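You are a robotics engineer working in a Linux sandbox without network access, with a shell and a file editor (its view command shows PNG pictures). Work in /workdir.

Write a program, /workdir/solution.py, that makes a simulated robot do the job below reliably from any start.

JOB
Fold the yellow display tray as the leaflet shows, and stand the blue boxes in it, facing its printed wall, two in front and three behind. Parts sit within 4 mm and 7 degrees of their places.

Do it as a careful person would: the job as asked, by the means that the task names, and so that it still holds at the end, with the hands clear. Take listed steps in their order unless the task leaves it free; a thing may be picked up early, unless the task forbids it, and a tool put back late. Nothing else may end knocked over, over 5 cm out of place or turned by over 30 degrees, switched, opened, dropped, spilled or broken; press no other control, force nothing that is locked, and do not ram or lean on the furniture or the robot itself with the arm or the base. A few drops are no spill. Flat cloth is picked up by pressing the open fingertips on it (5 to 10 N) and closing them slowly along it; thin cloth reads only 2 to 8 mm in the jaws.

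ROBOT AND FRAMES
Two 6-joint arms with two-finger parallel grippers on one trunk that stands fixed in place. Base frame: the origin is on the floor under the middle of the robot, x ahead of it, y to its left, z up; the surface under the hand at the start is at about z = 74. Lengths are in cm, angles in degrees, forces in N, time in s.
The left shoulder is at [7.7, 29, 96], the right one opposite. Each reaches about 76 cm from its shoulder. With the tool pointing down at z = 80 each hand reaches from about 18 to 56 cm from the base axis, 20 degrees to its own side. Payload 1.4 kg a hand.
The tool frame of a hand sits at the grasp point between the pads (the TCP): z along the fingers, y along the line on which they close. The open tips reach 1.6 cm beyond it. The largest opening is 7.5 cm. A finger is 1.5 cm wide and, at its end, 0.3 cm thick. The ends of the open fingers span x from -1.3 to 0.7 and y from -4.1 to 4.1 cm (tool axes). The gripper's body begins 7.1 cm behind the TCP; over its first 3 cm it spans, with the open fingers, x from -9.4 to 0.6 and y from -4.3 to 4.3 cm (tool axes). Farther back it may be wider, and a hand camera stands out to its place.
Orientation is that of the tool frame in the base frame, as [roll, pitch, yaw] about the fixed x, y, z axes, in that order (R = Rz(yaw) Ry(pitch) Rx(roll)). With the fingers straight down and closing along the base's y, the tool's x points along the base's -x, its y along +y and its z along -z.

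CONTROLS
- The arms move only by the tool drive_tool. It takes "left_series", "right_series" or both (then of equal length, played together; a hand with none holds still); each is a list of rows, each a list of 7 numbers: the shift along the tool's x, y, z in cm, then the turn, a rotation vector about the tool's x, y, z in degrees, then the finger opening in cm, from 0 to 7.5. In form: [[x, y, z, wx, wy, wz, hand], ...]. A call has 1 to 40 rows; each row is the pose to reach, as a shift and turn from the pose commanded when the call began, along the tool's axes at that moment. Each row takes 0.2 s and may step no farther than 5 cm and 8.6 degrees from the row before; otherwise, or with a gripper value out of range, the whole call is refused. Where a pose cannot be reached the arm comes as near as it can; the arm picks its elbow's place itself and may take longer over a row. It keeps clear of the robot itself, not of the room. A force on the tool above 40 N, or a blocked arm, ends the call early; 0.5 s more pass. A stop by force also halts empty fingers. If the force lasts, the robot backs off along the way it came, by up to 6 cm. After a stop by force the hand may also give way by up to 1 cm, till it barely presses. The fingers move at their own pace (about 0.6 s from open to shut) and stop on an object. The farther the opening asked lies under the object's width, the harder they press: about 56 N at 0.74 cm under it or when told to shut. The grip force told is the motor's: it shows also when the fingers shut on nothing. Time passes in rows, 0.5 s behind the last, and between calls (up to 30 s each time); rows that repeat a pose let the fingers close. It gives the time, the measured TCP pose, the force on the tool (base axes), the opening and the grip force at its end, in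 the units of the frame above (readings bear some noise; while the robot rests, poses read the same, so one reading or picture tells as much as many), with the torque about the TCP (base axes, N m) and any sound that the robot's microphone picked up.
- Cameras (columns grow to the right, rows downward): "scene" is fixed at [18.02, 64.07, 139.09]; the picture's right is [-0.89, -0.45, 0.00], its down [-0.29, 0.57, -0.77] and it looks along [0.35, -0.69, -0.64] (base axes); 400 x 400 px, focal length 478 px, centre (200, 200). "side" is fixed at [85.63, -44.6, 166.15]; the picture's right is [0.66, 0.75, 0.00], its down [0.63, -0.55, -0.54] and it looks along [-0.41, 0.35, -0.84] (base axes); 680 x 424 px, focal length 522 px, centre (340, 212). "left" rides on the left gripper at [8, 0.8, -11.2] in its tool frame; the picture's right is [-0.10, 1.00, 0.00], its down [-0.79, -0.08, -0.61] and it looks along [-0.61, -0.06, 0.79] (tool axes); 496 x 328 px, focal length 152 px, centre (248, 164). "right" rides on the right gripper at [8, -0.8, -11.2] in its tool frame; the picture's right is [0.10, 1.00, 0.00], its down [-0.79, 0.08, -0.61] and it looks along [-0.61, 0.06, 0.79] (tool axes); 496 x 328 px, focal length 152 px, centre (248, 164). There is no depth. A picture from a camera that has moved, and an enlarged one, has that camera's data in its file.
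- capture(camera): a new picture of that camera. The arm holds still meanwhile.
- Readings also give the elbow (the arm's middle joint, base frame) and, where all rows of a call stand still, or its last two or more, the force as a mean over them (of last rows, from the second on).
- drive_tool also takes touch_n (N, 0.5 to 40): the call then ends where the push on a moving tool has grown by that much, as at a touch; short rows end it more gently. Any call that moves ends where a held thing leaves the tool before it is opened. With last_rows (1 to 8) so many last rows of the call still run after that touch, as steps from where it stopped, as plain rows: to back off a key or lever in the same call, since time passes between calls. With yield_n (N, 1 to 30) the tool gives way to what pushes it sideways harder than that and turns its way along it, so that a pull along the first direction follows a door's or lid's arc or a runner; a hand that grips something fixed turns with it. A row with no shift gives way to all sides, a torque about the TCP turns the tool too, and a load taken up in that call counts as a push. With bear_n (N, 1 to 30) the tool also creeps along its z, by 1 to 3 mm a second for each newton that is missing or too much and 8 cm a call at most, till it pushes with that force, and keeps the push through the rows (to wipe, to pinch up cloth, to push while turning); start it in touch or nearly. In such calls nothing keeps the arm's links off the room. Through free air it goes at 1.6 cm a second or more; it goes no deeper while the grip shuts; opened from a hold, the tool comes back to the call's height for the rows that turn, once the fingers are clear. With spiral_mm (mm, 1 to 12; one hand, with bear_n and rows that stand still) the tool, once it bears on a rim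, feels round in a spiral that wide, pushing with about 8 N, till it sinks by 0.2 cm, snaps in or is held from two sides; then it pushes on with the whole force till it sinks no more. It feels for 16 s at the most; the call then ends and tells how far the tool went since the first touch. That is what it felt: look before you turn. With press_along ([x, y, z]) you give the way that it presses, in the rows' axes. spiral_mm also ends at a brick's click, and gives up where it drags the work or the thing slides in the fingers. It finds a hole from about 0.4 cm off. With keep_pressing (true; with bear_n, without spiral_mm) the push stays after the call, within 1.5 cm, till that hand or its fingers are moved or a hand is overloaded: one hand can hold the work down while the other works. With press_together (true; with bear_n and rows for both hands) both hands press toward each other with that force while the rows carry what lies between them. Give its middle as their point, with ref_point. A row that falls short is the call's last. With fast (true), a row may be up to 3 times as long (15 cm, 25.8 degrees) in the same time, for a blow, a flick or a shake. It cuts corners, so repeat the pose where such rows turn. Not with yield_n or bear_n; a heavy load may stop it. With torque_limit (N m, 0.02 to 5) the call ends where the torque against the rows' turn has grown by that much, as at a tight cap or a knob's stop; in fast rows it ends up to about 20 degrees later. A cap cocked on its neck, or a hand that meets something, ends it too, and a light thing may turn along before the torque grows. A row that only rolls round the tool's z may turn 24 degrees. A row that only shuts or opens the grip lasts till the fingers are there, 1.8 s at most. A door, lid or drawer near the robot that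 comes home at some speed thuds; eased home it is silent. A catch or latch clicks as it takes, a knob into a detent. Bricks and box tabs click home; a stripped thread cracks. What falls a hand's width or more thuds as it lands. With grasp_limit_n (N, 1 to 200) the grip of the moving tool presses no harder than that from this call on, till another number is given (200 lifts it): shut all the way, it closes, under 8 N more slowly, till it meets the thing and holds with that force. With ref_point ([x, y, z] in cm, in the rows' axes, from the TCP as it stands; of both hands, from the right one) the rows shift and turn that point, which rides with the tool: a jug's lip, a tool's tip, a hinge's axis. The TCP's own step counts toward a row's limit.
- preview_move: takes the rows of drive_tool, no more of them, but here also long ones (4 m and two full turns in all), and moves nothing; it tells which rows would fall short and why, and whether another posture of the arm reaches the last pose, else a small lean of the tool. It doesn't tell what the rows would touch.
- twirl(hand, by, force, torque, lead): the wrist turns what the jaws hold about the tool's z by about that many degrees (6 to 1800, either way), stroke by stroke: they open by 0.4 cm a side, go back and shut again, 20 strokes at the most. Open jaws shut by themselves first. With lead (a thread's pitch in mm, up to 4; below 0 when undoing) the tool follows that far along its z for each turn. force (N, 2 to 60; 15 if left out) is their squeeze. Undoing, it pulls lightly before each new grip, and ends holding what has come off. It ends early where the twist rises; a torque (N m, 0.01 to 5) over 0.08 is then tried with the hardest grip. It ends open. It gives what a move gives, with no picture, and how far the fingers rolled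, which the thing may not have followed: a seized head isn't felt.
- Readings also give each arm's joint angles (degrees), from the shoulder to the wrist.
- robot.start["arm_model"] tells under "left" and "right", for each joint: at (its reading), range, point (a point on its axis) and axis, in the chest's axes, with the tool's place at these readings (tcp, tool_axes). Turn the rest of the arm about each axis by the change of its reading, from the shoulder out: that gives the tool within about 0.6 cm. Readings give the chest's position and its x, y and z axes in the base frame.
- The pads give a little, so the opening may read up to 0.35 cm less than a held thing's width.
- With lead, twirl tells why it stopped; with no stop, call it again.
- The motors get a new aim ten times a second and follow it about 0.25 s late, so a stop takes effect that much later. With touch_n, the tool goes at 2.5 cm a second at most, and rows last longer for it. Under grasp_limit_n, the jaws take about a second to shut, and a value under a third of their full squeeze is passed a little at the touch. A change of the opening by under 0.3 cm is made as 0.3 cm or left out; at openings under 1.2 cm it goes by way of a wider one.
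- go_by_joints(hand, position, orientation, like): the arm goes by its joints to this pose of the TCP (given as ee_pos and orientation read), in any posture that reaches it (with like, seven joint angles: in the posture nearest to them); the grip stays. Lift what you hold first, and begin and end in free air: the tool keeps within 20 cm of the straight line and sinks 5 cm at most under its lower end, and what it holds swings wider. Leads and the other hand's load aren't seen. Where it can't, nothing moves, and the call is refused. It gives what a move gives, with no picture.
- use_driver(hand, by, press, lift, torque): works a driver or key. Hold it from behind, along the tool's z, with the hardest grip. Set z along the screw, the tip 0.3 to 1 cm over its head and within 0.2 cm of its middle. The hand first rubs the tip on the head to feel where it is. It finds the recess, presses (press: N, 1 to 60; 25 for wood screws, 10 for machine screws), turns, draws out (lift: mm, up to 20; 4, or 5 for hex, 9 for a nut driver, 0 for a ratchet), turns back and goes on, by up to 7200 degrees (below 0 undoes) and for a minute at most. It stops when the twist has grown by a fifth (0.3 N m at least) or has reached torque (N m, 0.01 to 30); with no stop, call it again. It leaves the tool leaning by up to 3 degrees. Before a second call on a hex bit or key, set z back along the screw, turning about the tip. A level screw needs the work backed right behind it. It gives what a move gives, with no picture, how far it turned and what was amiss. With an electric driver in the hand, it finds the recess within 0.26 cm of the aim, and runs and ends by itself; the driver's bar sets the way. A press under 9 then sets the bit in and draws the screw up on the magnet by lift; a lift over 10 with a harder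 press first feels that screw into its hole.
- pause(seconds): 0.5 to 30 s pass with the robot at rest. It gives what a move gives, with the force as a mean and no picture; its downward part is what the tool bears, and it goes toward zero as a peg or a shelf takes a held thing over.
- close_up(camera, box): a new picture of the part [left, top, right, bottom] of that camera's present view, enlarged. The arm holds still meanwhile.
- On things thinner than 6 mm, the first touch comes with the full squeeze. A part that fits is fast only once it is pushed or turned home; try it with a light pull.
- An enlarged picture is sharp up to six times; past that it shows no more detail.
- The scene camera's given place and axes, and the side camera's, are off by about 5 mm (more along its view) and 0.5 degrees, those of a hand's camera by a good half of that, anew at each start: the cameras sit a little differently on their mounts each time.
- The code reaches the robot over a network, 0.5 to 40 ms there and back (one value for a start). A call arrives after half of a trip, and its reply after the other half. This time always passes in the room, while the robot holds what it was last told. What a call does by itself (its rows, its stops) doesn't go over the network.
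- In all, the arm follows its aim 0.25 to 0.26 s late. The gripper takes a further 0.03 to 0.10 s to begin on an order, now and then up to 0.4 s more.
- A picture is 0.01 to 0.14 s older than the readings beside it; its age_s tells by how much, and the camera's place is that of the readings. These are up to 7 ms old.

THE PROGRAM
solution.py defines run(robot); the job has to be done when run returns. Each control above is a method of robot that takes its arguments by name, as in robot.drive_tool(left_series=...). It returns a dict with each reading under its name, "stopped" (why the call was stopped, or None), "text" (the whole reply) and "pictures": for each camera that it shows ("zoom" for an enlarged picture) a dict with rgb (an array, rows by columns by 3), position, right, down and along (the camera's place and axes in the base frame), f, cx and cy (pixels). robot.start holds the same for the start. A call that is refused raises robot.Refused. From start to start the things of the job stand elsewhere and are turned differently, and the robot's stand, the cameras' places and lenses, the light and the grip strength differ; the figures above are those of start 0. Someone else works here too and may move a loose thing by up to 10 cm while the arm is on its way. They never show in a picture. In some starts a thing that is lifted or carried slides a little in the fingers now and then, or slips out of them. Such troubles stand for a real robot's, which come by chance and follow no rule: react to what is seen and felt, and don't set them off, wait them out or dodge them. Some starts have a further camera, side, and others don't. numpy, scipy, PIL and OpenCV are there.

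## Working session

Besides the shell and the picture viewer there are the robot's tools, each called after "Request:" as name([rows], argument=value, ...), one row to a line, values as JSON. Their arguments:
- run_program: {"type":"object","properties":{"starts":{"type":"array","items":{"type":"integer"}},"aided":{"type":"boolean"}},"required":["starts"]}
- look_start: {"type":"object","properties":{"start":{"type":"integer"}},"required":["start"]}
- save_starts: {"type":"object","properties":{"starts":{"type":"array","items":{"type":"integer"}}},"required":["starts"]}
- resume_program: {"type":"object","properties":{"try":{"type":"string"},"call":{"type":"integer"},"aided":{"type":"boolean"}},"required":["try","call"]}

Start 0 reads:
time: 0.0
left_ee_pos: [31.17, 11.84, 95.22]
left_orientation: [-179.0, 0.4, 179.7]
left_wrist_force: [0.0, 0.7, -0.3]
left_wrist_torque: [0.0, -0.01, 0.02]
left_grip_width: 7.49
left_grip_force: 0.1
left_joint angles: [31.3, 15.9, 0.0, 92.7, 70.6, 89.3, 31.0]
left_elbow: [13.9, 25.2, 121.41]
right_ee_pos: [25.77, -47.32, 100.54]
right_orientation: [-179.3, -0.1, 179.7]
right_wrist_force: [0.0, 0.4, 0.2]
right_wrist_torque: [-0.03, 0.01, -0.02]
right_grip_width: 7.49
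right_grip_force: 0.2
right_joint angles: [-35.3, 5.4, 0.0, 93.2, 81.1, 90.6, -35.0]
right_elbow: [9.71, -32.6, 122.31]
chest position: [0.01, 0.0, 96.0]
chest axes: [[1.0, 0.0, 0.0], [0.0, 1.0, 0.0], [0.0, 0.0, 1.0]]
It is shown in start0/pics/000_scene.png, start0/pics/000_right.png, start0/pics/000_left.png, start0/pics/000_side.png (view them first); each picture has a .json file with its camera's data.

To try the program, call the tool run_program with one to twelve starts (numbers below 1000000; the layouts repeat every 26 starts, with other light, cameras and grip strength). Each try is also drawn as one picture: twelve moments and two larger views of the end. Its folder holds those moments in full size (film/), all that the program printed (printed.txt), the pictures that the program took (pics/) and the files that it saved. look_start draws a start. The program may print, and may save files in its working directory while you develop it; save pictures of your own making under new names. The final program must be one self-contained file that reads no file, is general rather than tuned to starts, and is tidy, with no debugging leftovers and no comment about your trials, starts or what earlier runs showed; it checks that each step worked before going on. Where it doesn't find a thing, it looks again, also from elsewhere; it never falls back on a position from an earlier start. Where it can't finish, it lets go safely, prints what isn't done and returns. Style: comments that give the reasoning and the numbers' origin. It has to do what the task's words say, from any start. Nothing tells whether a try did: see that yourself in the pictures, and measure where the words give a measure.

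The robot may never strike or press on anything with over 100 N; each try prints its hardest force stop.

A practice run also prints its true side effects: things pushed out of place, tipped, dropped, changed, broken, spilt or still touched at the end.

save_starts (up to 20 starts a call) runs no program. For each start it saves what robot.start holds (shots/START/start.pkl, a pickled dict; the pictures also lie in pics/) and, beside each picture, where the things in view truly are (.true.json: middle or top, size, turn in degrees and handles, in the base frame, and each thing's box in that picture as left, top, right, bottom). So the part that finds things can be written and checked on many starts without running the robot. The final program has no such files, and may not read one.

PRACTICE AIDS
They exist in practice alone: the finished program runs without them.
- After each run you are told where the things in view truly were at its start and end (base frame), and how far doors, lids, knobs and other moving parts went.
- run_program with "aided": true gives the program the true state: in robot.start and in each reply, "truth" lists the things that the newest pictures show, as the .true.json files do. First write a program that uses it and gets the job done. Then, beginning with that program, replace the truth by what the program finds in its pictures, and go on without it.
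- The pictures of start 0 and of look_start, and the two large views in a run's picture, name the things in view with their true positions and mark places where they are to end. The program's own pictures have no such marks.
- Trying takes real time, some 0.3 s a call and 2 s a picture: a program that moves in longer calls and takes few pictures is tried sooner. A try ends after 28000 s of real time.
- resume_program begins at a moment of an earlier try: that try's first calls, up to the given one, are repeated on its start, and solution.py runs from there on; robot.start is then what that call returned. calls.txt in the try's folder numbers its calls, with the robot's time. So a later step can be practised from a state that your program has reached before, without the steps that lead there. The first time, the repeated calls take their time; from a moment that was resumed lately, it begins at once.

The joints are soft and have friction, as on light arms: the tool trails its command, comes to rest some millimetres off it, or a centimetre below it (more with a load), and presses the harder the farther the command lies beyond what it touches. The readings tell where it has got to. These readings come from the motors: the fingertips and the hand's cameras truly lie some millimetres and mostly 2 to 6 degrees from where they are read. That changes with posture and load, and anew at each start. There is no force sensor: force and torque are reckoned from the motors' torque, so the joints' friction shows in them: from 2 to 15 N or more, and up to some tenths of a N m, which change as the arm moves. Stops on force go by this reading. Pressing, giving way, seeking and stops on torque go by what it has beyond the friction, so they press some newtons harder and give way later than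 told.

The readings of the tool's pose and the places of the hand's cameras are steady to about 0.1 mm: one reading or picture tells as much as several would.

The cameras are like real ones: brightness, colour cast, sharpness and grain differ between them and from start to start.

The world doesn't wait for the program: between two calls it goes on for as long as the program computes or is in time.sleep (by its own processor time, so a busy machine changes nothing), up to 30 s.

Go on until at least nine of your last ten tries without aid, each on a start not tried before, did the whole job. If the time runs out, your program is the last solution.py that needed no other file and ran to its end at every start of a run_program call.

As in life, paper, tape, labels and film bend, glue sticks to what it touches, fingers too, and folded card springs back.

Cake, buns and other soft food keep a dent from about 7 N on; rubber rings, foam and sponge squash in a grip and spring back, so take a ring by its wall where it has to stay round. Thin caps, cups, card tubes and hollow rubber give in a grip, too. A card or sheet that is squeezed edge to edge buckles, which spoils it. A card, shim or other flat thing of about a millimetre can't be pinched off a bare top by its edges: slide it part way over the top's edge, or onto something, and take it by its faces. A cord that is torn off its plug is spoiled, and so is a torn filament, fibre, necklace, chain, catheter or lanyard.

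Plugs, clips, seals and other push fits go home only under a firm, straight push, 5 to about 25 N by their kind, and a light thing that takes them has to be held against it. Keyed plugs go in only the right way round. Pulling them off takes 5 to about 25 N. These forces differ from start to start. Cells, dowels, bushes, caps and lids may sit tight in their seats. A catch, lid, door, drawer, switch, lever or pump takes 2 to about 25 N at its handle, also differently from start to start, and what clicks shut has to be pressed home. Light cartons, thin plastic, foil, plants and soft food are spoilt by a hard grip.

```bash
cd /workdir; ls -laR . | head -50; cat start0/pics/*.json; nproc; free -g; python3 -V
```

```text
.:
total 16
drwxr-xr-x  4 agent agent 4096 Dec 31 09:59 .
drwxr-xr-x 22 root  root  4096 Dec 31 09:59 ..
drwxr-xr-x  2 agent agent 4096 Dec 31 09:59 pics
drwxr-xr-x  3 agent agent 4096 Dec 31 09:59 start0

./pics:
total 8
drwxr-xr-x 2 agent agent 4096 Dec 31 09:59 .
drwxr-xr-x 4 agent agent 4096 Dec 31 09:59 ..

./start0:
total 12
drwxr-xr-x 3 agent agent 4096 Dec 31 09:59 .
drwxr-xr-x 4 agent agent 4096 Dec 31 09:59 ..
drwxr-xr-x 2 agent agent 4096 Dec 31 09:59 pics

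./start0/pics:
total 1124
drwxr-xr-x 2 agent agent   4096 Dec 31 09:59 .
drwxr-xr-x 3 agent agent   4096 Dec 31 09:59 ..
-rw-r--r-- 1 agent agent    196 Jan  1  1970 000_left.json
-rw-r--r-- 1 agent agent 202424 Jan  1  1970 000_left.png
-rw-r--r-- 1 agent agent    195 Jan  1  1970 000_right.json
-rw-r--r-- 1 agent agent 202092 Jan  1  1970 000_right.png
-rw-r--r-- 1 agent agent    197 Jan  1  1970 000_scene.json
-rw-r--r-- 1 agent agent 253743 Jan  1  1970 000_scene.png
-rw-r--r-- 1 agent agent    194 Jan  1  1970 000_side.json
-rw-r--r-- 1 agent agent 461692 Jan  1  1970 000_side.png
{"position": [23.15, 12.94, 106.33], "right": [0.1013, 0.9947, -0.0163], "down": [0.783, -0.0695, 0.6181], "along": [0.6137, -0.0753, -0.786], "f": 152.3, "cx": 248.0, "cy": 164.0, "age_s": 0.035}{"position": [17.9, -47.91, 111.67], "right": [-0.0942, 0.9955, -0.012], "down": [0.788, 0.0819, 0.6101], "along": [0.6084, 0.0479, -0.7922], "f": 152.3, "cx": 248.0, "cy": 164.0, "age_s": 0.043}{"position": [18.02, 64.07, 139.09], "right": [-0.8924, -0.4512, 0.0], "down": [-0.2885, 0.5707, -0.7688], "along": [0.3469, -0.6861, -0.6394], "f": 478.5, "cx": 200.0, "cy": 200.0, "age_s": 0.058}{"position": [85.63, -44.6, 166.15], "right": [0.6581, 0.7529, 0.0], "down": [0.6346, -0.5548, -0.538], "along": [-0.4051, 0.3541, -0.8429], "f": 522.0, "cx": 340.0, "cy": 212.0, "age_s": 0.114}2
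               total        used        free      shared  buff/cache   available
Mem:               3           0           3           0           0           3
Swap:              0           0           0
Python 3.13.15
```

View /workdir/start0/pics/000_scene.png

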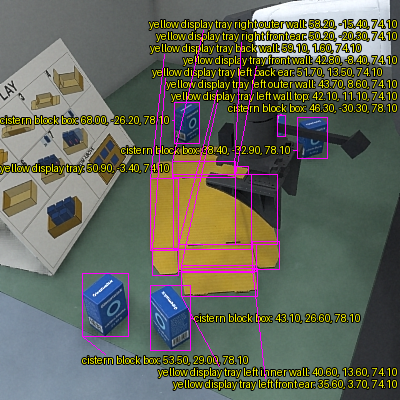

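View /workdir/start0/pics/000_right.png

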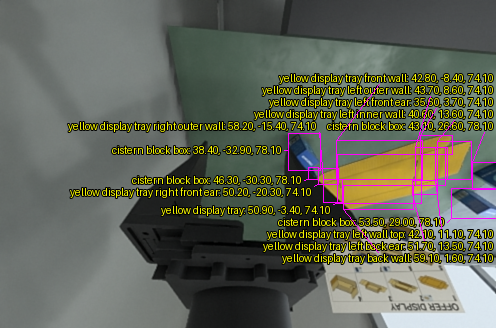

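View /workdir/start0/pics/000_left.png

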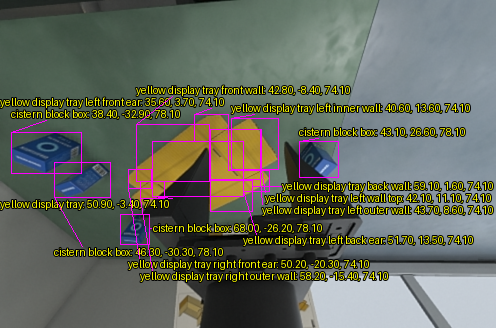

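View /workdir/start0/pics/000_side.png

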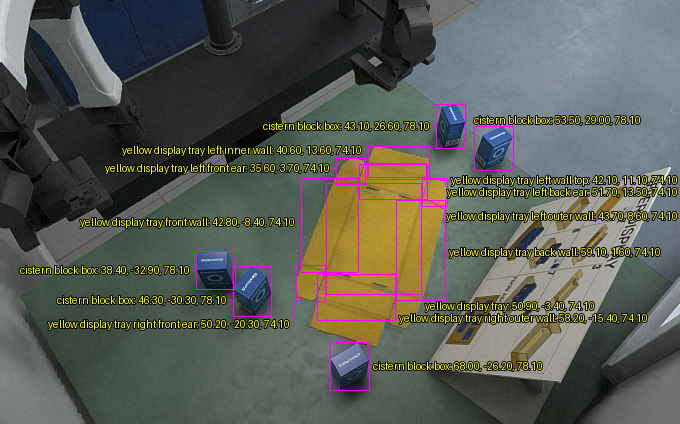

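Request:
save_starts(starts=[0,1,2,3,4,5,6,7,8,9,10,11,12,13,14,15,16,17,18,19])

```text
shots/0: start.pkl, pics/000_scene.true.json, pics/000_right.true.json, pics/000_left.true.json, pics/000_side.true.json
shots/1: start.pkl, pics/000_scene.true.json, pics/000_right.true.json, pics/000_left.true.json, pics/000_side.true.json
shots/2: start.pkl, pics/000_scene.true.json, pics/000_right.true.json, pics/000_left.true.json, pics/000_side.true.json
shots/3: start.pkl, pics/000_scene.true.json, pics/000_right.true.json, pics/000_left.true.json, pics/000_side.true.json
shots/4: start.pkl, pics/000_scene.true.json, pics/000_right.true.json, pics/000_left.true.json, pics/000_side.true.json
shots/5: start.pkl, pics/000_scene.true.json, pics/000_right.true.json, pics/000_left.true.json, pics/000_side.true.json
shots/6: start.pkl, pics/000_scene.true.json, pics/000_right.true.json, pics/000_left.true.json, pics/000_side.true.json
shots/7: start.pkl, pics/000_scene.true.json, pics/000_right.true.json, pics/000_left.true.json, pics/000_side.true.json
shots/8: start.pkl, pics/000_scene.true.json, pics/000_right.true.json, pics/000_left.true.json, pics/000_side.true.json
shots/9: start.pkl, pics/000_scene.true.json, pics/000_right.true.json, pics/000_left.true.json, pics/000_side.true.json
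shots/10: start.pkl, pics/000_scene.true.json, pics/000_right.true.json, pics/000_left.true.json, pics/000_side.true.json
shots/11: start.pkl, pics/000_scene.true.json, pics/000_right.true.json, pics/000_left.true.json, pics/000_side.true.json
shots/12: start.pkl, pics/000_scene.true.json, pics/000_right.true.json, pics/000_left.true.json, pics/000_side.true.json
shots/13: start.pkl, pics/000_scene.true.json, pics/000_right.true.json, pics/000_left.true.json, pics/000_side.true.json
shots/14: start.pkl, pics/000_scene.true.json, pics/000_right.true.json, pics/000_left.true.json, pics/000_side.true.json
shots/15: start.pkl, pics/000_scene.true.json, pics/000_right.true.json, pics/000_left.true.json, pics/000_side.true.json
shots/16: start.pkl, pics/000_scene.true.json, pics/000_right.true.json, pics/000_left.true.json, pics/000_side.true.json
shots/17: start.pkl, pics/000_scene.true.json, pics/000_right.true.json, pics/000_left.true.json, pics/000_side.true.json
shots/18: start.pkl, pics/000_scene.true.json, pics/000_right.true.json, pics/000_left.true.json, pics/000_side.true.json
shots/19: start.pkl, pics/000_scene.true.json, pics/000_right.true.json, pics/000_left.true.json, pics/000_side.true.json
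```

```bash
cd /workdir; ls -R shots/0; cat shots/0/pics/*side*.true.json; pip list 2>/dev/null
```

```text
shots/0:
pics
start.pkl

shots/0/pics:
000_left.json
000_left.png
000_left.true.json
000_right.json
000_right.png
000_right.true.json
000_scene.json
000_scene.png
000_scene.true.json
000_side.json
000_side.png
000_side.true.json
{"time_s": 0.0, "things": [{"name": "yellow display tray", "centre": [50.9, -3.4, 74.1], "size": [22.6, 13.8, 0.3], "yaw": -59.0, "tilt": 0, "foot_top_z": [74.0, 74.3], "box": [326, 183, 421, 294]}, {"name": "cistern block box", "centre": [43.1, 26.6, 78.1], "size": [5.4, 3.6, 8.2], "yaw": -28.0, "tilt": 0, "foot_top_z": [74.0, 82.2], "box": [436, 104, 465, 148]}, {"name": "cistern block box", "centre": [53.5, 29.0, 78.1], "size": [5.4, 3.6, 8.2], "yaw": -102.0, "tilt": 0, "foot_top_z": [74.0, 82.2], "box": [474, 126, 513, 170]}, {"name": "cistern block box", "centre": [38.4, -32.9, 78.1], "size": [5.4, 3.6, 8.2], "yaw": -128.0, "tilt": 0, "foot_top_z": [74.0, 82.2], "box": [196, 251, 235, 289]}, {"name": "cistern block box", "centre": [46.3, -30.3, 78.1], "size": [5.4, 3.6, 8.2], "yaw": -74.0, "tilt": 0, "foot_top_z": [74.0, 82.2], "box": [233, 266, 271, 316]}, {"name": "cistern block box", "centre": [68.0, -26.2, 78.1], "size": [5.4, 3.6, 8.2], "yaw": 79.0, "tilt": 0, "foot_top_z": [74.0, 82.2], "box": [330, 342, 369, 390]}, {"name": "yellow display tray left inner wall", "centre": [40.6, 13.6, 74.1], "handles": [[39.7, 15.2, 74.1]], "moves": "turns", "axis": [0.85, 0.52, 0.0], "pivot": [42.0, 11.4, 74.1], "now": 0.0, "shut_open": [90.0, 0.0], "box": [368, 146, 429, 177]}, {"name": "yellow display tray left front ear", "centre": [35.6, 3.7, 74.1], "handles": [[34.6, 6.2, 74.1]], "moves": "turns", "axis": [0.85, 0.52, 0.0], "pivot": [37.0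, 1.0, 74.1], "now": 0.0, "shut_open": [90.0, 0.0], "box": [336, 158, 365, 184]}, {"name": "yellow display tray left wall top", "centre": [42.1, 11.1, 74.1], "moves": "turns", "axis": [0.85, 0.52, 0.0], "pivot": [42.3, 10.8, 74.1], "now": 0.0, "shut_open": [90.0, 0.0], "box": [367, 163, 426, 179]}, {"name": "yellow display tray left outer wall", "centre": [43.7, 8.6, 74.1], "moves": "turns", "axis": [0.85, 0.52, 0.0], "pivot": [45.1, 6.3, 74.1], "now": 0.0, "shut_open": [90.0, 0.0], "box": [359, 164, 427, 199]}, {"name": "yellow display tray left back ear", "centre": [51.7, 13.5, 74.1], "handles": [[50.0, 15.5, 74.1]], "moves": "turns", "axis": [0.85, 0.52, 0.0], "pivot": [53.5, 11.0, 74.1], "now": 0.0, "shut_open": [90.0, 0.0], "box": [422, 178, 447, 206]}, {"name": "yellow display tray front wall", "centre": [42.8, -8.4, 74.1], "moves": "turns", "axis": [-0.52, 0.85, 0.0], "pivot": [45.0, -7.0, 74.1], "now": 0.0, "shut_open": [90.0, 0.0], "box": [301, 178, 358, 272]}, {"name": "yellow display tray back wall", "centre": [59.1, 1.6, 74.1], "moves": "turns", "axis": [0.52, -0.85, 0.0], "pivot": [56.8, 0.2, 74.1], "now": 0.0, "shut_open": [90.0, 0.0], "box": [396, 200, 445, 300]}, {"name": "yellow display tray right front ear", "centre": [50.2, -20.3, 74.1], "handles": [[51.9, -22.4, 74.1]], "moves": "turns", "axis": [-0.85, -0.52, 0.0], "pivot": [48.4, -17.8, 74.1], "now": 0.0, "shut_open": [90.0, 0.0], "box": [296, 265, 325, 301]}, {"name": "yellow display tray right outer wall", "centre": [58.2, -15.4, 74.1], "moves": "turns", "axis": [-0.85, -0.52, 0.0], "pivot": [56.8, -13.1, 74.1], "now": 0.0, "shut_open": [90.0, 0.0], "box": [317, 274, 395, 320]}]}
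```

Request:
save_starts(starts=[20,21,22,23,24,25,26,27,28,29,30,31,32,33,34,35,36,37,38,39])

```text
shots/20: start.pkl, pics/000_scene.true.json, pics/000_right.true.json, pics/000_left.true.json, pics/000_side.true.json
shots/21: start.pkl, pics/000_scene.true.json, pics/000_right.true.json, pics/000_left.true.json, pics/000_side.true.json
shots/22: start.pkl, pics/000_scene.true.json, pics/000_right.true.json, pics/000_left.true.json, pics/000_side.true.json
shots/23: start.pkl, pics/000_scene.true.json, pics/000_right.true.json, pics/000_left.true.json, pics/000_side.true.json
shots/24: start.pkl, pics/000_scene.true.json, pics/000_right.true.json, pics/000_left.true.json, pics/000_side.true.json
shots/25: start.pkl, pics/000_scene.true.json, pics/000_right.true.json, pics/000_left.true.json, pics/000_side.true.json
shots/26: start.pkl, pics/000_scene.true.json, pics/000_right.true.json, pics/000_left.true.json, pics/000_side.true.json
shots/27: start.pkl, pics/000_scene.true.json, pics/000_right.true.json, pics/000_left.true.json, pics/000_side.true.json
shots/28: start.pkl, pics/000_scene.true.json, pics/000_right.true.json, pics/000_left.true.json, pics/000_side.true.json
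shots/29: start.pkl, pics/000_scene.true.json, pics/000_right.true.json, pics/000_left.true.json, pics/000_side.true.json
shots/30: start.pkl, pics/000_scene.true.json, pics/000_right.true.json, pics/000_left.true.json, pics/000_side.true.json
shots/31: start.pkl, pics/000_scene.true.json, pics/000_right.true.json, pics/000_left.true.json, pics/000_side.true.json
shots/32: start.pkl, pics/000_scene.true.json, pics/000_right.true.json, pics/000_left.true.json, pics/000_side.true.json
shots/33: start.pkl, pics/000_scene.true.json, pics/000_right.true.json, pics/000_left.true.json, pics/000_side.true.json
shots/34: start.pkl, pics/000_scene.true.json, pics/000_right.true.json, pics/000_left.true.json, pics/000_side.true.json
shots/35: start.pkl, pics/000_scene.true.json, pics/000_right.true.json, pics/000_left.true.json, pics/000_side.true.json
shots/36: start.pkl, pics/000_scene.true.json, pics/000_right.true.json, pics/000_left.true.json, pics/000_side.true.json
shots/37: start.pkl, pics/000_scene.true.json, pics/000_right.true.json, pics/000_left.true.json, pics/000_side.true.json
shots/38: start.pkl, pics/000_scene.true.json, pics/000_right.true.json, pics/000_left.true.json, pics/000_side.true.json
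shots/39: start.pkl, pics/000_scene.true.json, pics/000_right.true.json, pics/000_left.true.json, pics/000_side.true.json
```

```bash
cd /workdir; cat > ls.py <<'E'
import json,pickle,glob,numpy as np
for s in range(40):
    try: st=pickle.load(open(f'shots/{s}/start.pkl','rb'))
    except: continue
    T={}
    for f in glob.glob(f'shots/{s}/pics/*.true.json'):
        for t in json.load(open(f))['things']:
            T[(t['name'],tuple(t['centre']))]=t
    print('==',s,list(st['pictures']),st['left_ee_pos'],st['right_ee_pos'],st['chest position'])
    for k,t in T.items():
        if 'size' in t: print('   ',t['name'],t['centre'],t['size'],t['yaw'])
st=pickle.load(open(f'shots/0/start.pkl','rb'))
for k,v in st.items():
    if k!='pictures': print(k,v)
E
python3 ls.py
```

```text
== 0 ['scene', 'right', 'left', 'side'] [31.17, 11.84, 95.22] [25.77, -47.32, 100.54] [0.01, 0.0, 96.0]
    yellow display tray [50.9, -3.4, 74.1] [22.6, 13.8, 0.3] -59.0
    cistern block box [43.1, 26.6, 78.1] [5.4, 3.6, 8.2] -28.0
    cistern block box [53.5, 29.0, 78.1] [5.4, 3.6, 8.2] -102.0
    cistern block box [38.4, -32.9, 78.1] [5.4, 3.6, 8.2] -128.0
    cistern block box [46.3, -30.3, 78.1] [5.4, 3.6, 8.2] -74.0
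    cistern block box [68.0, -26.2, 78.1] [5.4, 3.6, 8.2] 79.0
== 1 ['scene', 'right', 'left', 'side'] [34.99, 18.09, 95.08] [30.96, -12.23, 95.2] [0.0, -0.0, 96.01]
    yellow display tray [47.0, 3.7, 74.1] [22.6, 13.8, 0.3] -101.0
    cistern block box [37.1, 22.8, 78.1] [5.4, 3.6, 8.2] 41.0
    cistern block box [50.3, 31.1, 78.1] [5.4, 3.6, 8.2] -17.0
    cistern block box [39.3, -25.6, 78.1] [5.4, 3.6, 8.2] -124.0
    cistern block box [47.9, -28.9, 78.1] [5.4, 3.6, 8.2] -101.0
    cistern block box [60.4, -25.0, 78.1] [5.4, 3.6, 8.2] 83.0
== 2 ['scene', 'right', 'left', 'side'] [29.19, 16.26, 99.15] [28.53, -43.18, 99.93] [0.02, -0.0, 96.01]
    yellow display tray [47.4, 6.4, 74.1] [22.6, 13.8, 0.3] -108.0
    cistern block box [36.1, 28.5, 78.1] [5.4, 3.6, 8.2] -69.0
    cistern block box [52.4, 39.1, 78.1] [5.4, 3.6, 8.2] -106.0
    cistern block box [41.1, -24.3, 78.1] [5.4, 3.6, 8.2] 109.0
    cistern block box [50.0, -22.3, 78.1] [5.4, 3.6, 8.2] 97.0
    cistern block box [67.0, -24.0, 78.1] [5.4, 3.6, 8.2] -60.0
== 3 ['scene', 'right', 'left', 'side'] [36.57, 24.79, 95.23] [27.93, -44.54, 94.97] [-0.02, 0.02, 95.99]
    yellow display tray [51.3, 6.8, 74.1] [22.6, 13.8, 0.3] -95.0
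    cistern block box [45.1, 34.7, 78.1] [5.4, 3.6, 8.2] -70.0
    cistern block box [64.8, 29.8, 78.1] [5.4, 3.6, 8.2] -99.0
    cistern block box [31.7, -21.3, 78.1] [5.4, 3.6, 8.2] -93.0
    cistern block box [40.1, -23.6, 78.1] [5.4, 3.6, 8.2] -92.0
    cistern block box [55.9, -25.4, 78.1] [5.4, 3.6, 8.2] -69.0
== 4 ['scene', 'right', 'left', 'side'] [28.27, 18.09, 100.68] [32.32, -8.36, 95.22] [0.01, 0.02, 96.0]
    yellow display tray [50.0, 5.4, 74.1] [22.6, 13.8, 0.3] -74.0
    cistern block box [34.2, 26.5, 78.1] [5.4, 3.6, 8.2] -78.0
    cistern block box [49.7, 34.3, 78.1] [5.4, 3.6, 8.2] -71.0
    cistern block box [33.3, -25.1, 78.1] [5.4, 3.6, 8.2] -75.0
    cistern block box [42.5, -31.6, 78.1] [5.4, 3.6, 8.2] -117.0
    cistern block box [69.7, -22.1, 78.1] [5.4, 3.6, 8.2] -88.0
== 5 ['scene', 'right', 'left', 'side'] [26.77, 46.11, 100.44] [26.12, -46.96, 100.45] [0.01, 0.0, 96.0]
    yellow display tray [53.3, 1.2, 74.1] [22.6, 13.8, 0.3] -78.0
    cistern block box [48.8, 29.8, 78.1] [5.4, 3.6, 8.2] -86.0
    cistern block box [69.8, 24.5, 78.1] [5.4, 3.6, 8.2] -118.0
    cistern block box [41.1, -28.1, 78.1] [5.4, 3.6, 8.2] 73.0
    cistern block box [51.2, -31.7, 78.1] [5.4, 3.6, 8.2] -114.0
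    cistern block box [66.8, -24.2, 78.1] [5.4, 3.6, 8.2] -122.0
== 6 ['scene', 'right', 'left', 'side'] [28.28, 43.66, 100.72] [34.0, -20.01, 95.16] [0.01, -0.02, 95.99]
    yellow display tray [52.0, -7.4, 74.1] [22.6, 13.8, 0.3] -105.0
    cistern block box [44.0, 20.8, 78.1] [5.4, 3.6, 8.2] -111.0
    cistern block box [53.2, 25.6, 78.1] [5.4, 3.6, 8.2] -13.0
    cistern block box [33.6, -32.7, 78.1] [5.4, 3.6, 8.2] -56.0
    cistern block box [46.0, -36.8, 78.1] [5.4, 3.6, 8.2] -70.0
    cistern block box [67.5, -28.4, 78.1] [5.4, 3.6, 8.2] -135.0
== 7 ['scene', 'right', 'left', 'side'] [28.67, 17.34, 98.53] [28.43, -42.89, 94.94] [-0.0, 0.01, 96.01]
    yellow display tray [46.9, 9.2, 74.1] [22.6, 13.8, 0.3] -114.0
    cistern block box [47.4, 39.7, 78.1] [5.4, 3.6, 8.2] 128.0
    cistern block box [61.7, 35.7, 78.1] [5.4, 3.6, 8.2] 43.0
    cistern block box [35.0, -18.4, 78.1] [5.4, 3.6, 8.2] -114.0
    cistern block box [48.5, -21.8, 78.1] [5.4, 3.6, 8.2] -74.0
    cistern block box [66.5, -24.7, 78.1] [5.4, 3.6, 8.2] 67.0
== 8 ['scene', 'right', 'left', 'side'] [26.64, 6.98, 100.91] [29.7, -15.2, 101.91] [-0.01, 0.01, 95.99]
    yellow display tray [50.3, -9.2, 74.1] [22.6, 13.8, 0.3] -88.0
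    cistern block box [47.9, 20.7, 78.1] [5.4, 3.6, 8.2] -55.0
    cistern block box [59.2, 23.4, 78.1] [5.4, 3.6, 8.2] -90.0
    cistern block box [34.1, -34.1, 78.1] [5.4, 3.6, 8.2] -92.0
    cistern block box [42.8, -35.9, 78.1] [5.4, 3.6, 8.2] 138.0
    cistern block box [59.1, -36.8, 78.1] [5.4, 3.6, 8.2] -126.0
== 9 ['scene', 'right', 'left', 'side'] [36.16, 16.16, 95.23] [26.96, -45.15, 97.03] [0.01, -0.01, 95.99]
    yellow display tray [49.8, 5.2, 74.1] [22.6, 13.8, 0.3] -80.0
    cistern block box [46.3, 30.6, 78.1] [5.4, 3.6, 8.2] -93.0
    cistern block box [64.3, 28.1, 78.1] [5.4, 3.6, 8.2] -123.0
    cistern block box [34.8, -24.1, 78.1] [5.4, 3.6, 8.2] 39.0
    cistern block box [43.9, -28.1, 78.1] [5.4, 3.6, 8.2] -93.0
    cistern block box [56.8, -29.6, 78.1] [5.4, 3.6, 8.2] -74.0
== 10 ['scene', 'right', 'left', 'side'] [31.71, 10.21, 95.26] [32.23, -22.74, 95.18] [-0.0, 0.02, 96.0]
    yellow display tray [53.0, -4.7, 74.1] [22.6, 13.8, 0.3] -117.0
    cistern block box [43.9, 22.9, 78.1] [5.4, 3.6, 8.2] -110.0
    cistern block box [57.2, 20.5, 78.1] [5.4, 3.6, 8.2] -28.0
    cistern block box [31.0, -31.5, 78.1] [5.4, 3.6, 8.2] -55.0
    cistern block box [44.2, -43.0, 78.1] [5.4, 3.6, 8.2] -163.0
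    cistern block box [69.8, -29.5, 78.1] [5.4, 3.6, 8.2] -62.0
== 11 ['scene', 'right', 'left', 'side'] [32.61, 8.15, 95.14] [29.12, -56.41, 95.23] [-0.01, 0.01, 95.99]
    yellow display tray [47.2, -6.9, 74.1] [22.6, 13.8, 0.3] -91.0
    cistern block box [40.4, 20.1, 78.1] [5.4, 3.6, 8.2] -107.0
    cistern block box [49.7, 25.2, 78.1] [5.4, 3.6, 8.2] -81.0
    cistern block box [28.3, -24.8, 78.1] [5.4, 3.6, 8.2] -69.0
    cistern block box [41.0, -40.0, 78.1] [5.4, 3.6, 8.2] -106.0
    cistern block box [57.0, -37.3, 78.1] [5.4, 3.6, 8.2] -111.0
== 12 ['scene', 'right', 'left', 'side'] [29.9, 15.13, 100.15] [26.76, -5.28, 98.52] [-0.01, -0.02, 96.02]
    yellow display tray [48.8, 3.7, 74.1] [22.6, 13.8, 0.3] -94.0
    cistern block box [35.1, 37.4, 78.1] [5.4, 3.6, 8.2] 41.0
    cistern block box [55.3, 34.0, 78.1] [5.4, 3.6, 8.2] 24.0
    cistern block box [35.5, -25.0, 78.1] [5.4, 3.6, 8.2] -111.0
    cistern block box [35.8, -16.1, 78.1] [5.4, 3.6, 8.2] -93.0
    cistern block box [62.0, -18.5, 78.1] [5.4, 3.6, 8.2] -91.0
== 13 ['scene', 'right', 'left', 'side'] [36.16, 15.94, 95.19] [32.09, -9.62, 95.16] [-0.0, 0.02, 95.98]
    yellow display tray [47.4, 1.2, 74.1] [22.6, 13.8, 0.3] -112.0
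    cistern block box [42.2, 29.8, 78.1] [5.4, 3.6, 8.2] -54.0
    cistern block box [56.9, 31.9, 78.1] [5.4, 3.6, 8.2] -52.0
    cistern block box [28.2, -25.4, 78.1] [5.4, 3.6, 8.2] -97.0
    cistern block box [42.2, -28.7, 78.1] [5.4, 3.6, 8.2] 85.0
    cistern block box [55.2, -28.2, 78.1] [5.4, 3.6, 8.2] -95.0
== 14 ['scene', 'right', 'left', 'side'] [31.23, 11.29, 95.18] [29.65, -15.34, 100.26] [-0.0, -0.01, 96.0]
    yellow display tray [50.1, -4.3, 74.1] [22.6, 13.8, 0.3] -65.0
    cistern block box [34.4, 19.0, 78.1] [5.4, 3.6, 8.2] 37.0
    cistern block box [46.5, 29.8, 78.1] [5.4, 3.6, 8.2] -117.0
    cistern block box [36.9, -32.7, 78.1] [5.4, 3.6, 8.2] -50.0
    cistern block box [45.9, -39.7, 78.1] [5.4, 3.6, 8.2] 86.0
    cistern block box [59.5, -31.9, 78.1] [5.4, 3.6, 8.2] -95.0
== 15 ['scene', 'right', 'left', 'side'] [26.03, 7.7, 99.39] [31.36, -24.01, 101.91] [0.01, 0.0, 96.0]
    yellow display tray [52.3, -11.0, 74.1] [22.6, 13.8, 0.3] -106.0
    cistern block box [41.0, 21.0, 78.1] [5.4, 3.6, 8.2] -121.0
    cistern block box [49.8, 24.0, 78.1] [5.4, 3.6, 8.2] -168.0
    cistern block box [36.7, -36.0, 78.1] [5.4, 3.6, 8.2] 171.0
    cistern block box [47.4, -37.2, 78.1] [5.4, 3.6, 8.2] 164.0
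    cistern block box [70.5, -26.2, 78.1] [5.4, 3.6, 8.2] -107.0
== 16 ['scene', 'right', 'left', 'side'] [24.33, 48.18, 102.03] [35.02, -49.41, 95.24] [0.0, -0.0, 96.02]
    yellow display tray [46.8, 4.9, 74.1] [22.6, 13.8, 0.3] -76.0
    cistern block box [48.3, 34.7, 78.1] [5.4, 3.6, 8.2] -64.0
    cistern block box [64.0, 28.7, 78.1] [5.4, 3.6, 8.2] -110.0
    cistern block box [39.4, -27.6, 78.1] [5.4, 3.6, 8.2] -92.0
    cistern block box [37.1, -17.3, 78.1] [5.4, 3.6, 8.2] -60.0
    cistern block box [47.8, -32.5, 78.1] [5.4, 3.6, 8.2] 109.0
== 17 ['scene', 'right', 'left', 'side'] [34.64, 19.22, 95.16] [28.17, -43.68, 94.96] [-0.0, -0.01, 96.0]
    yellow display tray [45.9, 6.9, 74.1] [22.6, 13.8, 0.3] -67.0
    cistern block box [40.2, 36.2, 78.1] [5.4, 3.6, 8.2] -86.0
    cistern block box [54.0, 35.4, 78.1] [5.4, 3.6, 8.2] -88.0
    cistern block box [37.8, -24.0, 78.1] [5.4, 3.6, 8.2] -91.0
    cistern block box [45.8, -25.5, 78.1] [5.4, 3.6, 8.2] -101.0
    cistern block box [60.9, -20.9, 78.1] [5.4, 3.6, 8.2] -93.0
== 18 ['scene', 'right', 'left', 'side'] [30.7, 12.72, 100.95] [36.02, -16.04, 95.17] [0.0, 0.02, 96.0]
    yellow display tray [51.8, -3.4, 74.1] [22.6, 13.8, 0.3] -69.0
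    cistern block box [37.5, 26.5, 78.1] [5.4, 3.6, 8.2] -116.0
    cistern block box [62.1, 22.9, 78.1] [5.4, 3.6, 8.2] -132.0
    cistern block box [38.8, -28.2, 78.1] [5.4, 3.6, 8.2] -71.0
    cistern block box [50.2, -32.5, 78.1] [5.4, 3.6, 8.2] -94.0
    cistern block box [58.1, -37.4, 78.1] [5.4, 3.6, 8.2] -75.0
== 19 ['scene', 'right', 'left', 'side'] [31.68, 53.85, 95.26] [26.89, -45.41, 95.03] [0.01, 0.0, 96.0]
    yellow display tray [50.7, 4.3, 74.1] [22.6, 13.8, 0.3] -72.0
    cistern block box [35.5, 29.7, 78.1] [5.4, 3.6, 8.2] -53.0
    cistern block box [51.5, 30.7, 78.1] [5.4, 3.6, 8.2] 5.0
    cistern block box [29.7, -21.2, 78.1] [5.4, 3.6, 8.2] 124.0
    cistern block box [51.7, -29.8, 78.1] [5.4, 3.6, 8.2] -84.0
    cistern block box [58.7, -27.6, 78.1] [5.4, 3.6, 8.2] -46.0
== 20 ['scene', 'right', 'left', 'side'] [25.88, 8.25, 100.25] [25.14, -48.03, 101.83] [0.01, -0.0, 96.01]
    yellow display tray [49.4, -3.8, 74.1] [22.6, 13.8, 0.3] -88.0
    cistern block box [35.8, 17.4, 78.1] [5.4, 3.6, 8.2] 173.0
    cistern block box [42.9, 24.0, 78.1] [5.4, 3.6, 8.2] -79.0
    cistern block box [32.4, -29.3, 78.1] [5.4, 3.6, 8.2] -65.0
    cistern block box [46.3, -31.2, 78.1] [5.4, 3.6, 8.2] 143.0
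    cistern block box [65.9, -25.4, 78.1] [5.4, 3.6, 8.2] -117.0
== 21 ['scene', 'right', 'left', 'side'] [25.32, 47.35, 98.18] [27.07, -45.06, 99.76] [0.01, 0.02, 95.99]
    yellow display tray [51.6, 3.5, 74.1] [22.6, 13.8, 0.3] -111.0
    cistern block box [45.7, 25.9, 78.1] [5.4, 3.6, 8.2] -99.0
    cistern block box [57.9, 30.2, 78.1] [5.4, 3.6, 8.2] -86.0
    cistern block box [44.7, -23.2, 78.1] [5.4, 3.6, 8.2] -50.0
    cistern block box [53.2, -25.1, 78.1] [5.4, 3.6, 8.2] -92.0
    cistern block box [62.2, -29.5, 78.1] [5.4, 3.6, 8.2] -87.0
== 22 ['scene', 'right', 'left', 'side'] [24.85, 47.99, 97.08] [27.48, -44.55, 95.07] [-0.0, 0.01, 95.99]
    yellow display tray [49.0, 5.8, 74.1] [22.6, 13.8, 0.3] -76.0
    cistern block box [34.7, 24.5, 78.1] [5.4, 3.6, 8.2] 128.0
    cistern block box [62.3, 31.5, 78.1] [5.4, 3.6, 8.2] -128.0
    cistern block box [38.4, -21.3, 78.1] [5.4, 3.6, 8.2] -100.0
    cistern block box [46.3, -25.4, 78.1] [5.4, 3.6, 8.2] -106.0
    cistern block box [59.4, -26.3, 78.1] [5.4, 3.6, 8.2] -100.0
== 23 ['scene', 'right', 'left', 'side'] [28.13, 17.7, 99.87] [29.32, -41.76, 100.59] [-0.02, -0.01, 95.99]
    yellow display tray [52.8, 9.6, 74.1] [22.6, 13.8, 0.3] -77.0
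    cistern block box [35.0, 34.6, 78.1] [5.4, 3.6, 8.2] -108.0
    cistern block box [49.6, 41.0, 78.1] [5.4, 3.6, 8.2] 126.0
    cistern block box [32.0, -8.9, 78.1] [5.4, 3.6, 8.2] 94.0
    cistern block box [49.3, -16.1, 78.1] [5.4, 3.6, 8.2] -97.0
    cistern block box [67.1, -9.8, 78.1] [5.4, 3.6, 8.2] 174.0
== 24 ['scene', 'right', 'left', 'side'] [34.93, 18.82, 95.16] [27.18, -44.74, 99.28] [-0.01, 0.0, 95.97]
    yellow display tray [50.0, 5.5, 74.1] [22.6, 13.8, 0.3] -81.0
    cistern block box [39.8, 34.2, 78.1] [5.4, 3.6, 8.2] -75.0
    cistern block box [55.5, 33.5, 78.1] [5.4, 3.6, 8.2] -105.0
    cistern block box [39.6, -26.0, 78.1] [5.4, 3.6, 8.2] -64.0
    cistern block box [47.3, -30.7, 78.1] [5.4, 3.6, 8.2] -170.0
    cistern block box [63.6, -22.6, 78.1] [5.4, 3.6, 8.2] -85.0
== 25 ['scene', 'right', 'left', 'side'] [25.25, 47.96, 100.09] [27.38, -45.07, 95.0] [0.0, -0.0, 96.01]
    yellow display tray [49.5, 5.0, 74.1] [22.6, 13.8, 0.3] -74.0
    cistern block box [47.6, 34.9, 78.1] [5.4, 3.6, 8.2] -59.0
    cistern block box [56.0, 33.3, 78.1] [5.4, 3.6, 8.2] -102.0
    cistern block box [37.1, -20.7, 78.1] [5.4, 3.6, 8.2] -108.0
    cistern block box [46.7, -29.1, 78.1] [5.4, 3.6, 8.2] 116.0
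    cistern block box [63.7, -26.6, 78.1] [5.4, 3.6, 8.2] -56.0
== 26 ['scene', 'right', 'left', 'side'] [26.11, 7.65, 100.26] [25.73, -47.23, 98.59] [-0.0, 0.01, 96.0]
    yellow display tray [50.9, -3.4, 74.1] [22.6, 13.8, 0.3] -59.0
    cistern block box [43.1, 26.6, 78.1] [5.4, 3.6, 8.2] -28.0
    cistern block box [53.5, 29.0, 78.1] [5.4, 3.6, 8.2] -102.0
    cistern block box [38.4, -32.9, 78.1] [5.4, 3.6, 8.2] -128.0
    cistern block box [46.3, -30.3, 78.1] [5.4, 3.6, 8.2] -74.0
    cistern block box [68.0, -26.2, 78.1] [5.4, 3.6, 8.2] 79.0
== 27 ['scene', 'right', 'left', 'side'] [35.66, 17.22, 95.23] [27.17, -45.4, 97.5] [-0.02, 0.0, 96.01]
    yellow display tray [47.0, 3.7, 74.1] [22.6, 13.8, 0.3] -101.0
    cistern block box [37.1, 22.8, 78.1] [5.4, 3.6, 8.2] 41.0
    cistern block box [50.3, 31.1, 78.1] [5.4, 3.6, 8.2] -17.0
    cistern block box [39.3, -25.6, 78.1] [5.4, 3.6, 8.2] -124.0
    cistern block box [47.9, -28.9, 78.1] [5.4, 3.6, 8.2] -101.0
    cistern block box [60.4, -25.0, 78.1] [5.4, 3.6, 8.2] 83.0
== 28 ['scene', 'right', 'left', 'side'] [31.82, 23.74, 95.06] [28.44, -43.29, 94.97] [-0.01, 0.0, 96.01]
    yellow display tray [47.4, 6.3, 74.1] [22.6, 13.8, 0.3] -108.0
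    cistern block box [36.1, 28.5, 78.1] [5.4, 3.6, 8.2] -69.0
    cistern block box [52.4, 39.1, 78.1] [5.4, 3.6, 8.2] -106.0
    cistern block box [41.1, -24.3, 78.1] [5.4, 3.6, 8.2] 109.0
    cistern block box [50.0, -22.3, 78.1] [5.4, 3.6, 8.2] 97.0
    cistern block box [67.0, -24.0, 78.1] [5.4, 3.6, 8.2] -60.0
== 29 ['scene', 'right', 'left', 'side'] [30.48, 55.02, 95.24] [32.32, -8.38, 95.15] [-0.0, 0.0, 96.03]
    yellow display tray [51.3, 6.9, 74.1] [22.6, 13.8, 0.3] -95.0
    cistern block box [45.1, 34.7, 78.1] [5.4, 3.6, 8.2] -70.0
    cistern block box [64.8, 29.9, 78.1] [5.4, 3.6, 8.2] -99.0
    cistern block box [31.7, -21.2, 78.1] [5.4, 3.6, 8.2] -93.0
    cistern block box [40.1, -23.6, 78.1] [5.4, 3.6, 8.2] -92.0
    cistern block box [55.9, -25.4, 78.1] [5.4, 3.6, 8.2] -69.0
== 30 ['scene', 'right', 'left', 'side'] [30.02, 14.68, 100.73] [31.78, -9.96, 95.19] [-0.0, -0.0, 95.99]
    yellow display tray [50.0, 5.4, 74.1] [22.6, 13.8, 0.3] -74.0
    cistern block box [34.2, 26.5, 78.1] [5.4, 3.6, 8.2] -78.0
    cistern block box [49.7, 34.3, 78.1] [5.4, 3.6, 8.2] -71.0
    cistern block box [33.3, -25.1, 78.1] [5.4, 3.6, 8.2] -75.0
    cistern block box [42.5, -31.6, 78.1] [5.4, 3.6, 8.2] -117.0
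    cistern block box [69.7, -22.2, 78.1] [5.4, 3.6, 8.2] -88.0
== 31 ['scene', 'right', 'left', 'side'] [26.63, 46.23, 95.04] [25.89, -46.75, 94.94] [0.0, -0.01, 96.0]
    yellow display tray [53.3, 1.2, 74.1] [22.6, 13.8, 0.3] -78.0
    cistern block box [48.8, 29.8, 78.1] [5.4, 3.6, 8.2] -86.0
    cistern block box [69.8, 24.5, 78.1] [5.4, 3.6, 8.2] -118.0
    cistern block box [41.1, -28.1, 78.1] [5.4, 3.6, 8.2] 73.0
    cistern block box [51.2, -31.6, 78.1] [5.4, 3.6, 8.2] -114.0
    cistern block box [66.8, -24.1, 78.1] [5.4, 3.6, 8.2] -122.0
== 32 ['scene', 'right', 'left', 'side'] [28.18, 43.74, 94.99] [33.25, -21.22, 98.88] [-0.01, 0.01, 96.01]
    yellow display tray [52.0, -7.4, 74.1] [22.6, 13.8, 0.3] -105.0
    cistern block box [44.0, 20.8, 78.1] [5.4, 3.6, 8.2] -111.0
    cistern block box [53.2, 25.6, 78.1] [5.4, 3.6, 8.2] -13.0
    cistern block box [33.6, -32.7, 78.1] [5.4, 3.6, 8.2] -56.0
    cistern block box [46.0, -36.8, 78.1] [5.4, 3.6, 8.2] -70.0
    cistern block box [67.5, -28.4, 78.1] [5.4, 3.6, 8.2] -135.0
== 33 ['scene', 'right', 'left', 'side'] [28.94, 16.59, 98.94] [31.9, -9.23, 95.16] [-0.0, 0.0, 96.0]
    yellow display tray [46.9, 9.2, 74.1] [22.6, 13.8, 0.3] -114.0
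    cistern block box [47.4, 39.7, 78.1] [5.4, 3.6, 8.2] 128.0
    cistern block box [61.7, 35.7, 78.1] [5.4, 3.6, 8.2] 43.0
    cistern block box [35.0, -18.4, 78.1] [5.4, 3.6, 8.2] -114.0
    cistern block box [48.5, -21.8, 78.1] [5.4, 3.6, 8.2] -74.0
    cistern block box [66.5, -24.7, 78.1] [5.4, 3.6, 8.2] 67.0
== 34 ['scene', 'right', 'left', 'side'] [35.73, 47.82, 95.31] [23.87, -49.31, 99.68] [-0.01, -0.0, 95.99]
    yellow display tray [50.3, -9.2, 74.1] [22.6, 13.8, 0.3] -88.0
    cistern block box [48.0, 20.7, 78.1] [5.4, 3.6, 8.2] -55.0
    cistern block box [59.2, 23.4, 78.1] [5.4, 3.6, 8.2] -90.0
    cistern block box [34.1, -34.1, 78.1] [5.4, 3.6, 8.2] -92.0
    cistern block box [42.8, -35.9, 78.1] [5.4, 3.6, 8.2] 138.0
    cistern block box [59.1, -36.8, 78.1] [5.4, 3.6, 8.2] -126.0
== 35 ['scene', 'right', 'left', 'side'] [31.61, 53.84, 95.48] [30.65, -13.2, 95.19] [-0.01, -0.01, 96.02]
    yellow display tray [49.8, 5.2, 74.1] [22.6, 13.8, 0.3] -80.0
    cistern block box [46.3, 30.6, 78.1] [5.4, 3.6, 8.2] -93.0
    cistern block box [64.3, 28.0, 78.1] [5.4, 3.6, 8.2] -123.0
    cistern block box [34.8, -24.1, 78.1] [5.4, 3.6, 8.2] 39.0
    cistern block box [43.9, -28.1, 78.1] [5.4, 3.6, 8.2] -93.0
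    cistern block box [56.8, -29.7, 78.1] [5.4, 3.6, 8.2] -74.0
== 36 ['scene', 'right', 'left', 'side'] [32.13, 9.88, 95.19] [23.61, -49.26, 102.21] [-0.0, 0.01, 96.0]
    yellow display tray [53.0, -4.7, 74.1] [22.6, 13.8, 0.3] -117.0
    cistern block box [43.9, 22.9, 78.1] [5.4, 3.6, 8.2] -110.0
    cistern block box [57.2, 20.5, 78.1] [5.4, 3.6, 8.2] -28.0
    cistern block box [31.0, -31.5, 78.1] [5.4, 3.6, 8.2] -55.0
    cistern block box [44.2, -43.0, 78.1] [5.4, 3.6, 8.2] -163.0
    cistern block box [69.8, -29.5, 78.1] [5.4, 3.6, 8.2] -62.0
== 37 ['scene', 'right', 'left', 'side'] [35.67, 47.9, 95.04] [33.99, -19.83, 97.52] [-0.0, 0.02, 96.01]
    yellow display tray [47.2, -6.9, 74.1] [22.6, 13.8, 0.3] -91.0
    cistern block box [40.4, 20.1, 78.1] [5.4, 3.6, 8.2] -107.0
    cistern block box [49.7, 25.2, 78.1] [5.4, 3.6, 8.2] -81.0
    cistern block box [28.3, -24.8, 78.1] [5.4, 3.6, 8.2] -69.0
    cistern block box [41.0, -40.0, 78.1] [5.4, 3.6, 8.2] -106.0
    cistern block box [57.0, -37.3, 78.1] [5.4, 3.6, 8.2] -111.0
== 38 ['scene', 'right', 'left', 'side'] [34.72, 18.66, 95.21] [31.65, -9.53, 97.21] [-0.0, 0.01, 96.0]
    yellow display tray [48.8, 3.7, 74.1] [22.6, 13.8, 0.3] -94.0
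    cistern block box [35.1, 37.4, 78.1] [5.4, 3.6, 8.2] 41.0
    cistern block box [55.3, 34.0, 78.1] [5.4, 3.6, 8.2] 24.0
    cistern block box [35.5, -25.0, 78.1] [5.4, 3.6, 8.2] -111.0
    cistern block box [35.8, -16.1, 78.1] [5.4, 3.6, 8.2] -93.0
    cistern block box [62.0, -18.5, 78.1] [5.4, 3.6, 8.2] -91.0
== 39 ['scene', 'right', 'left', 'side'] [25.94, 47.07, 97.94] [26.27, -7.84, 99.7] [0.0, -0.01, 96.01]
    yellow display tray [47.4, 1.1, 74.1] [22.6, 13.8, 0.3] -112.0
    cistern block box [42.2, 29.8, 78.1] [5.4, 3.6, 8.2] -54.0
    cistern block box [57.0, 31.8, 78.1] [5.4, 3.6, 8.2] -52.0
    cistern block box [28.2, -25.4, 78.1] [5.4, 3.6, 8.2] -97.0
    cistern block box [42.2, -28.7, 78.1] [5.4, 3.6, 8.2] 85.0
    cistern block box [55.2, -28.2, 78.1] [5.4, 3.6, 8.2] -95.0
stopped None
text time: 0.0
left_ee_pos: [31.17, 11.84, 95.22]
left_orientation: [-179.0, 0.4, 179.7]
left_wrist_force: [0.0, 0.7, -0.3]
left_wrist_torque: [0.0, -0.01, 0.02]
left_grip_width: 7.49
left_grip_force: 0.1
left_joint angles: [31.3, 15.9, 0.0, 92.7, 70.6, 89.3, 31.0]
left_elbow: [13.9, 25.2, 121.41]
right_ee_pos: [25.77, -47.32, 100.54]
right_orientation: [-179.3, -0.1, 179.7]
right_wrist_force: [0.0, 0.4, 0.2]
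right_wrist_torque: [-0.03, 0.01, -0.02]
right_grip_width: 7.49
right_grip_force: 0.2
right_joint angles: [-35.3, 5.4, 0.0, 93.2, 81.1, 90.6, -35.0]
right_elbow: [9.71, -32.6, 122.31]
chest position: [0.01, 0.0, 96.0]
chest axes: [[1.0, 0.0, 0.0], [0.0, 1.0, 0.0], [0.0, 0.0, 1.0]]
time 0.0
left_ee_pos [31.17, 11.84, 95.22]
left_orientation [-179.0, 0.4, 179.7]
left_wrist_force [0.0, 0.7, -0.3]
left_wrist_torque [0.0, -0.01, 0.02]
left_grip_width 7.49
left_grip_force 0.1
left_joint angles [31.3, 15.9, 0.0, 92.7, 70.6, 89.3, 31.0]
left_elbow [13.9, 25.2, 121.41]
right_ee_pos [25.77, -47.32, 100.54]
right_orientation [-179.3, -0.1, 179.7]
right_wrist_force [0.0, 0.4, 0.2]
right_wrist_torque [-0.03, 0.01, -0.02]
right_grip_width 7.49
right_grip_force 0.2
right_joint angles [-35.3, 5.4, 0.0, 93.2, 81.1, 90.6, -35.0]
right_elbow [9.71, -32.6, 122.31]
chest position [0.01, 0.0, 96.0]
chest axes [[1.0, 0.0, 0.0], [0.0, 1.0, 0.0], [0.0, 0.0, 1.0]]
arm_model {'left': {'at': [31.25, 15.88, 0.0, 92.7, 70.6, 89.32, 30.98], 'range': [[-148.0, 173.0], [-88.0, 118.0], [0.0, 0.0], [2.0, 175.0], [-88.0, 88.0], [2.0, 178.0], [-118.0, 118.0]], 'point': [[6.0, 30.0, -4.09], [7.71, 28.96, 0.0], [7.71, 28.96, 0.0], [13.88, 25.21, 25.39], [35.37, 12.17, 23.28], [38.84, 10.07, 15.93], [35.49, 12.06, 12.35]], 'axis': [[0.0, 0.0, -1.0], [0.5188, 0.8549, 0.0], [0.0, 0.0, 0.0], [0.5188, 0.8549, 0.0], [0.5188, 0.8549, 0.0], [0.8548, -0.5188, 0.0144], [-0.0062, 0.0176, 0.9998]], 'slides': [False, False, False, False, False, False, False], 'tcp': [31.17, 11.85, -0.78], 'tool_axes': [[-1.0, 0.0049, -0.0063], [0.005, 0.9998, -0.0176], [0.0062, -0.0176, -0.9998]]}, 'right': {'at': [-35.28, 5.39, 0.0, 93.18, 81.07, 90.64, -35.01], 'range': [[-148.0, 173.0], [-88.0, 118.0], [0.0, 0.0], [2.0, 175.0], [-88.0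, 88.0], [2.0, 178.0], [-118.0, 118.0]], 'point': [[6.0, -30.0, -4.09], [7.63, -31.15, 0.0], [7.63, -31.15, 0.0], [9.66, -32.59, 26.28], [30.16, -47.1, 28.57], [33.42, -49.41, 21.19], [30.2, -47.17, 17.64]], 'axis': [[0.0, 0.0, 1.0], [0.5776, 0.8163, 0.0], [0.0, 0.0, 0.0], [0.5776, 0.8163, 0.0], [0.5776, 0.8163, 0.0], [-0.8163, 0.5776, -0.0063], [-0.0013, -0.0127, -0.9999]], 'slides': [False, False, False, False, False, False, False], 'tcp': [25.78, -47.32, 4.54], 'tool_axes': [[-1.0, 0.0047, 0.0012], [0.0047, 0.9999, -0.0127], [-0.0013, -0.0127, -0.9999]]}}
```

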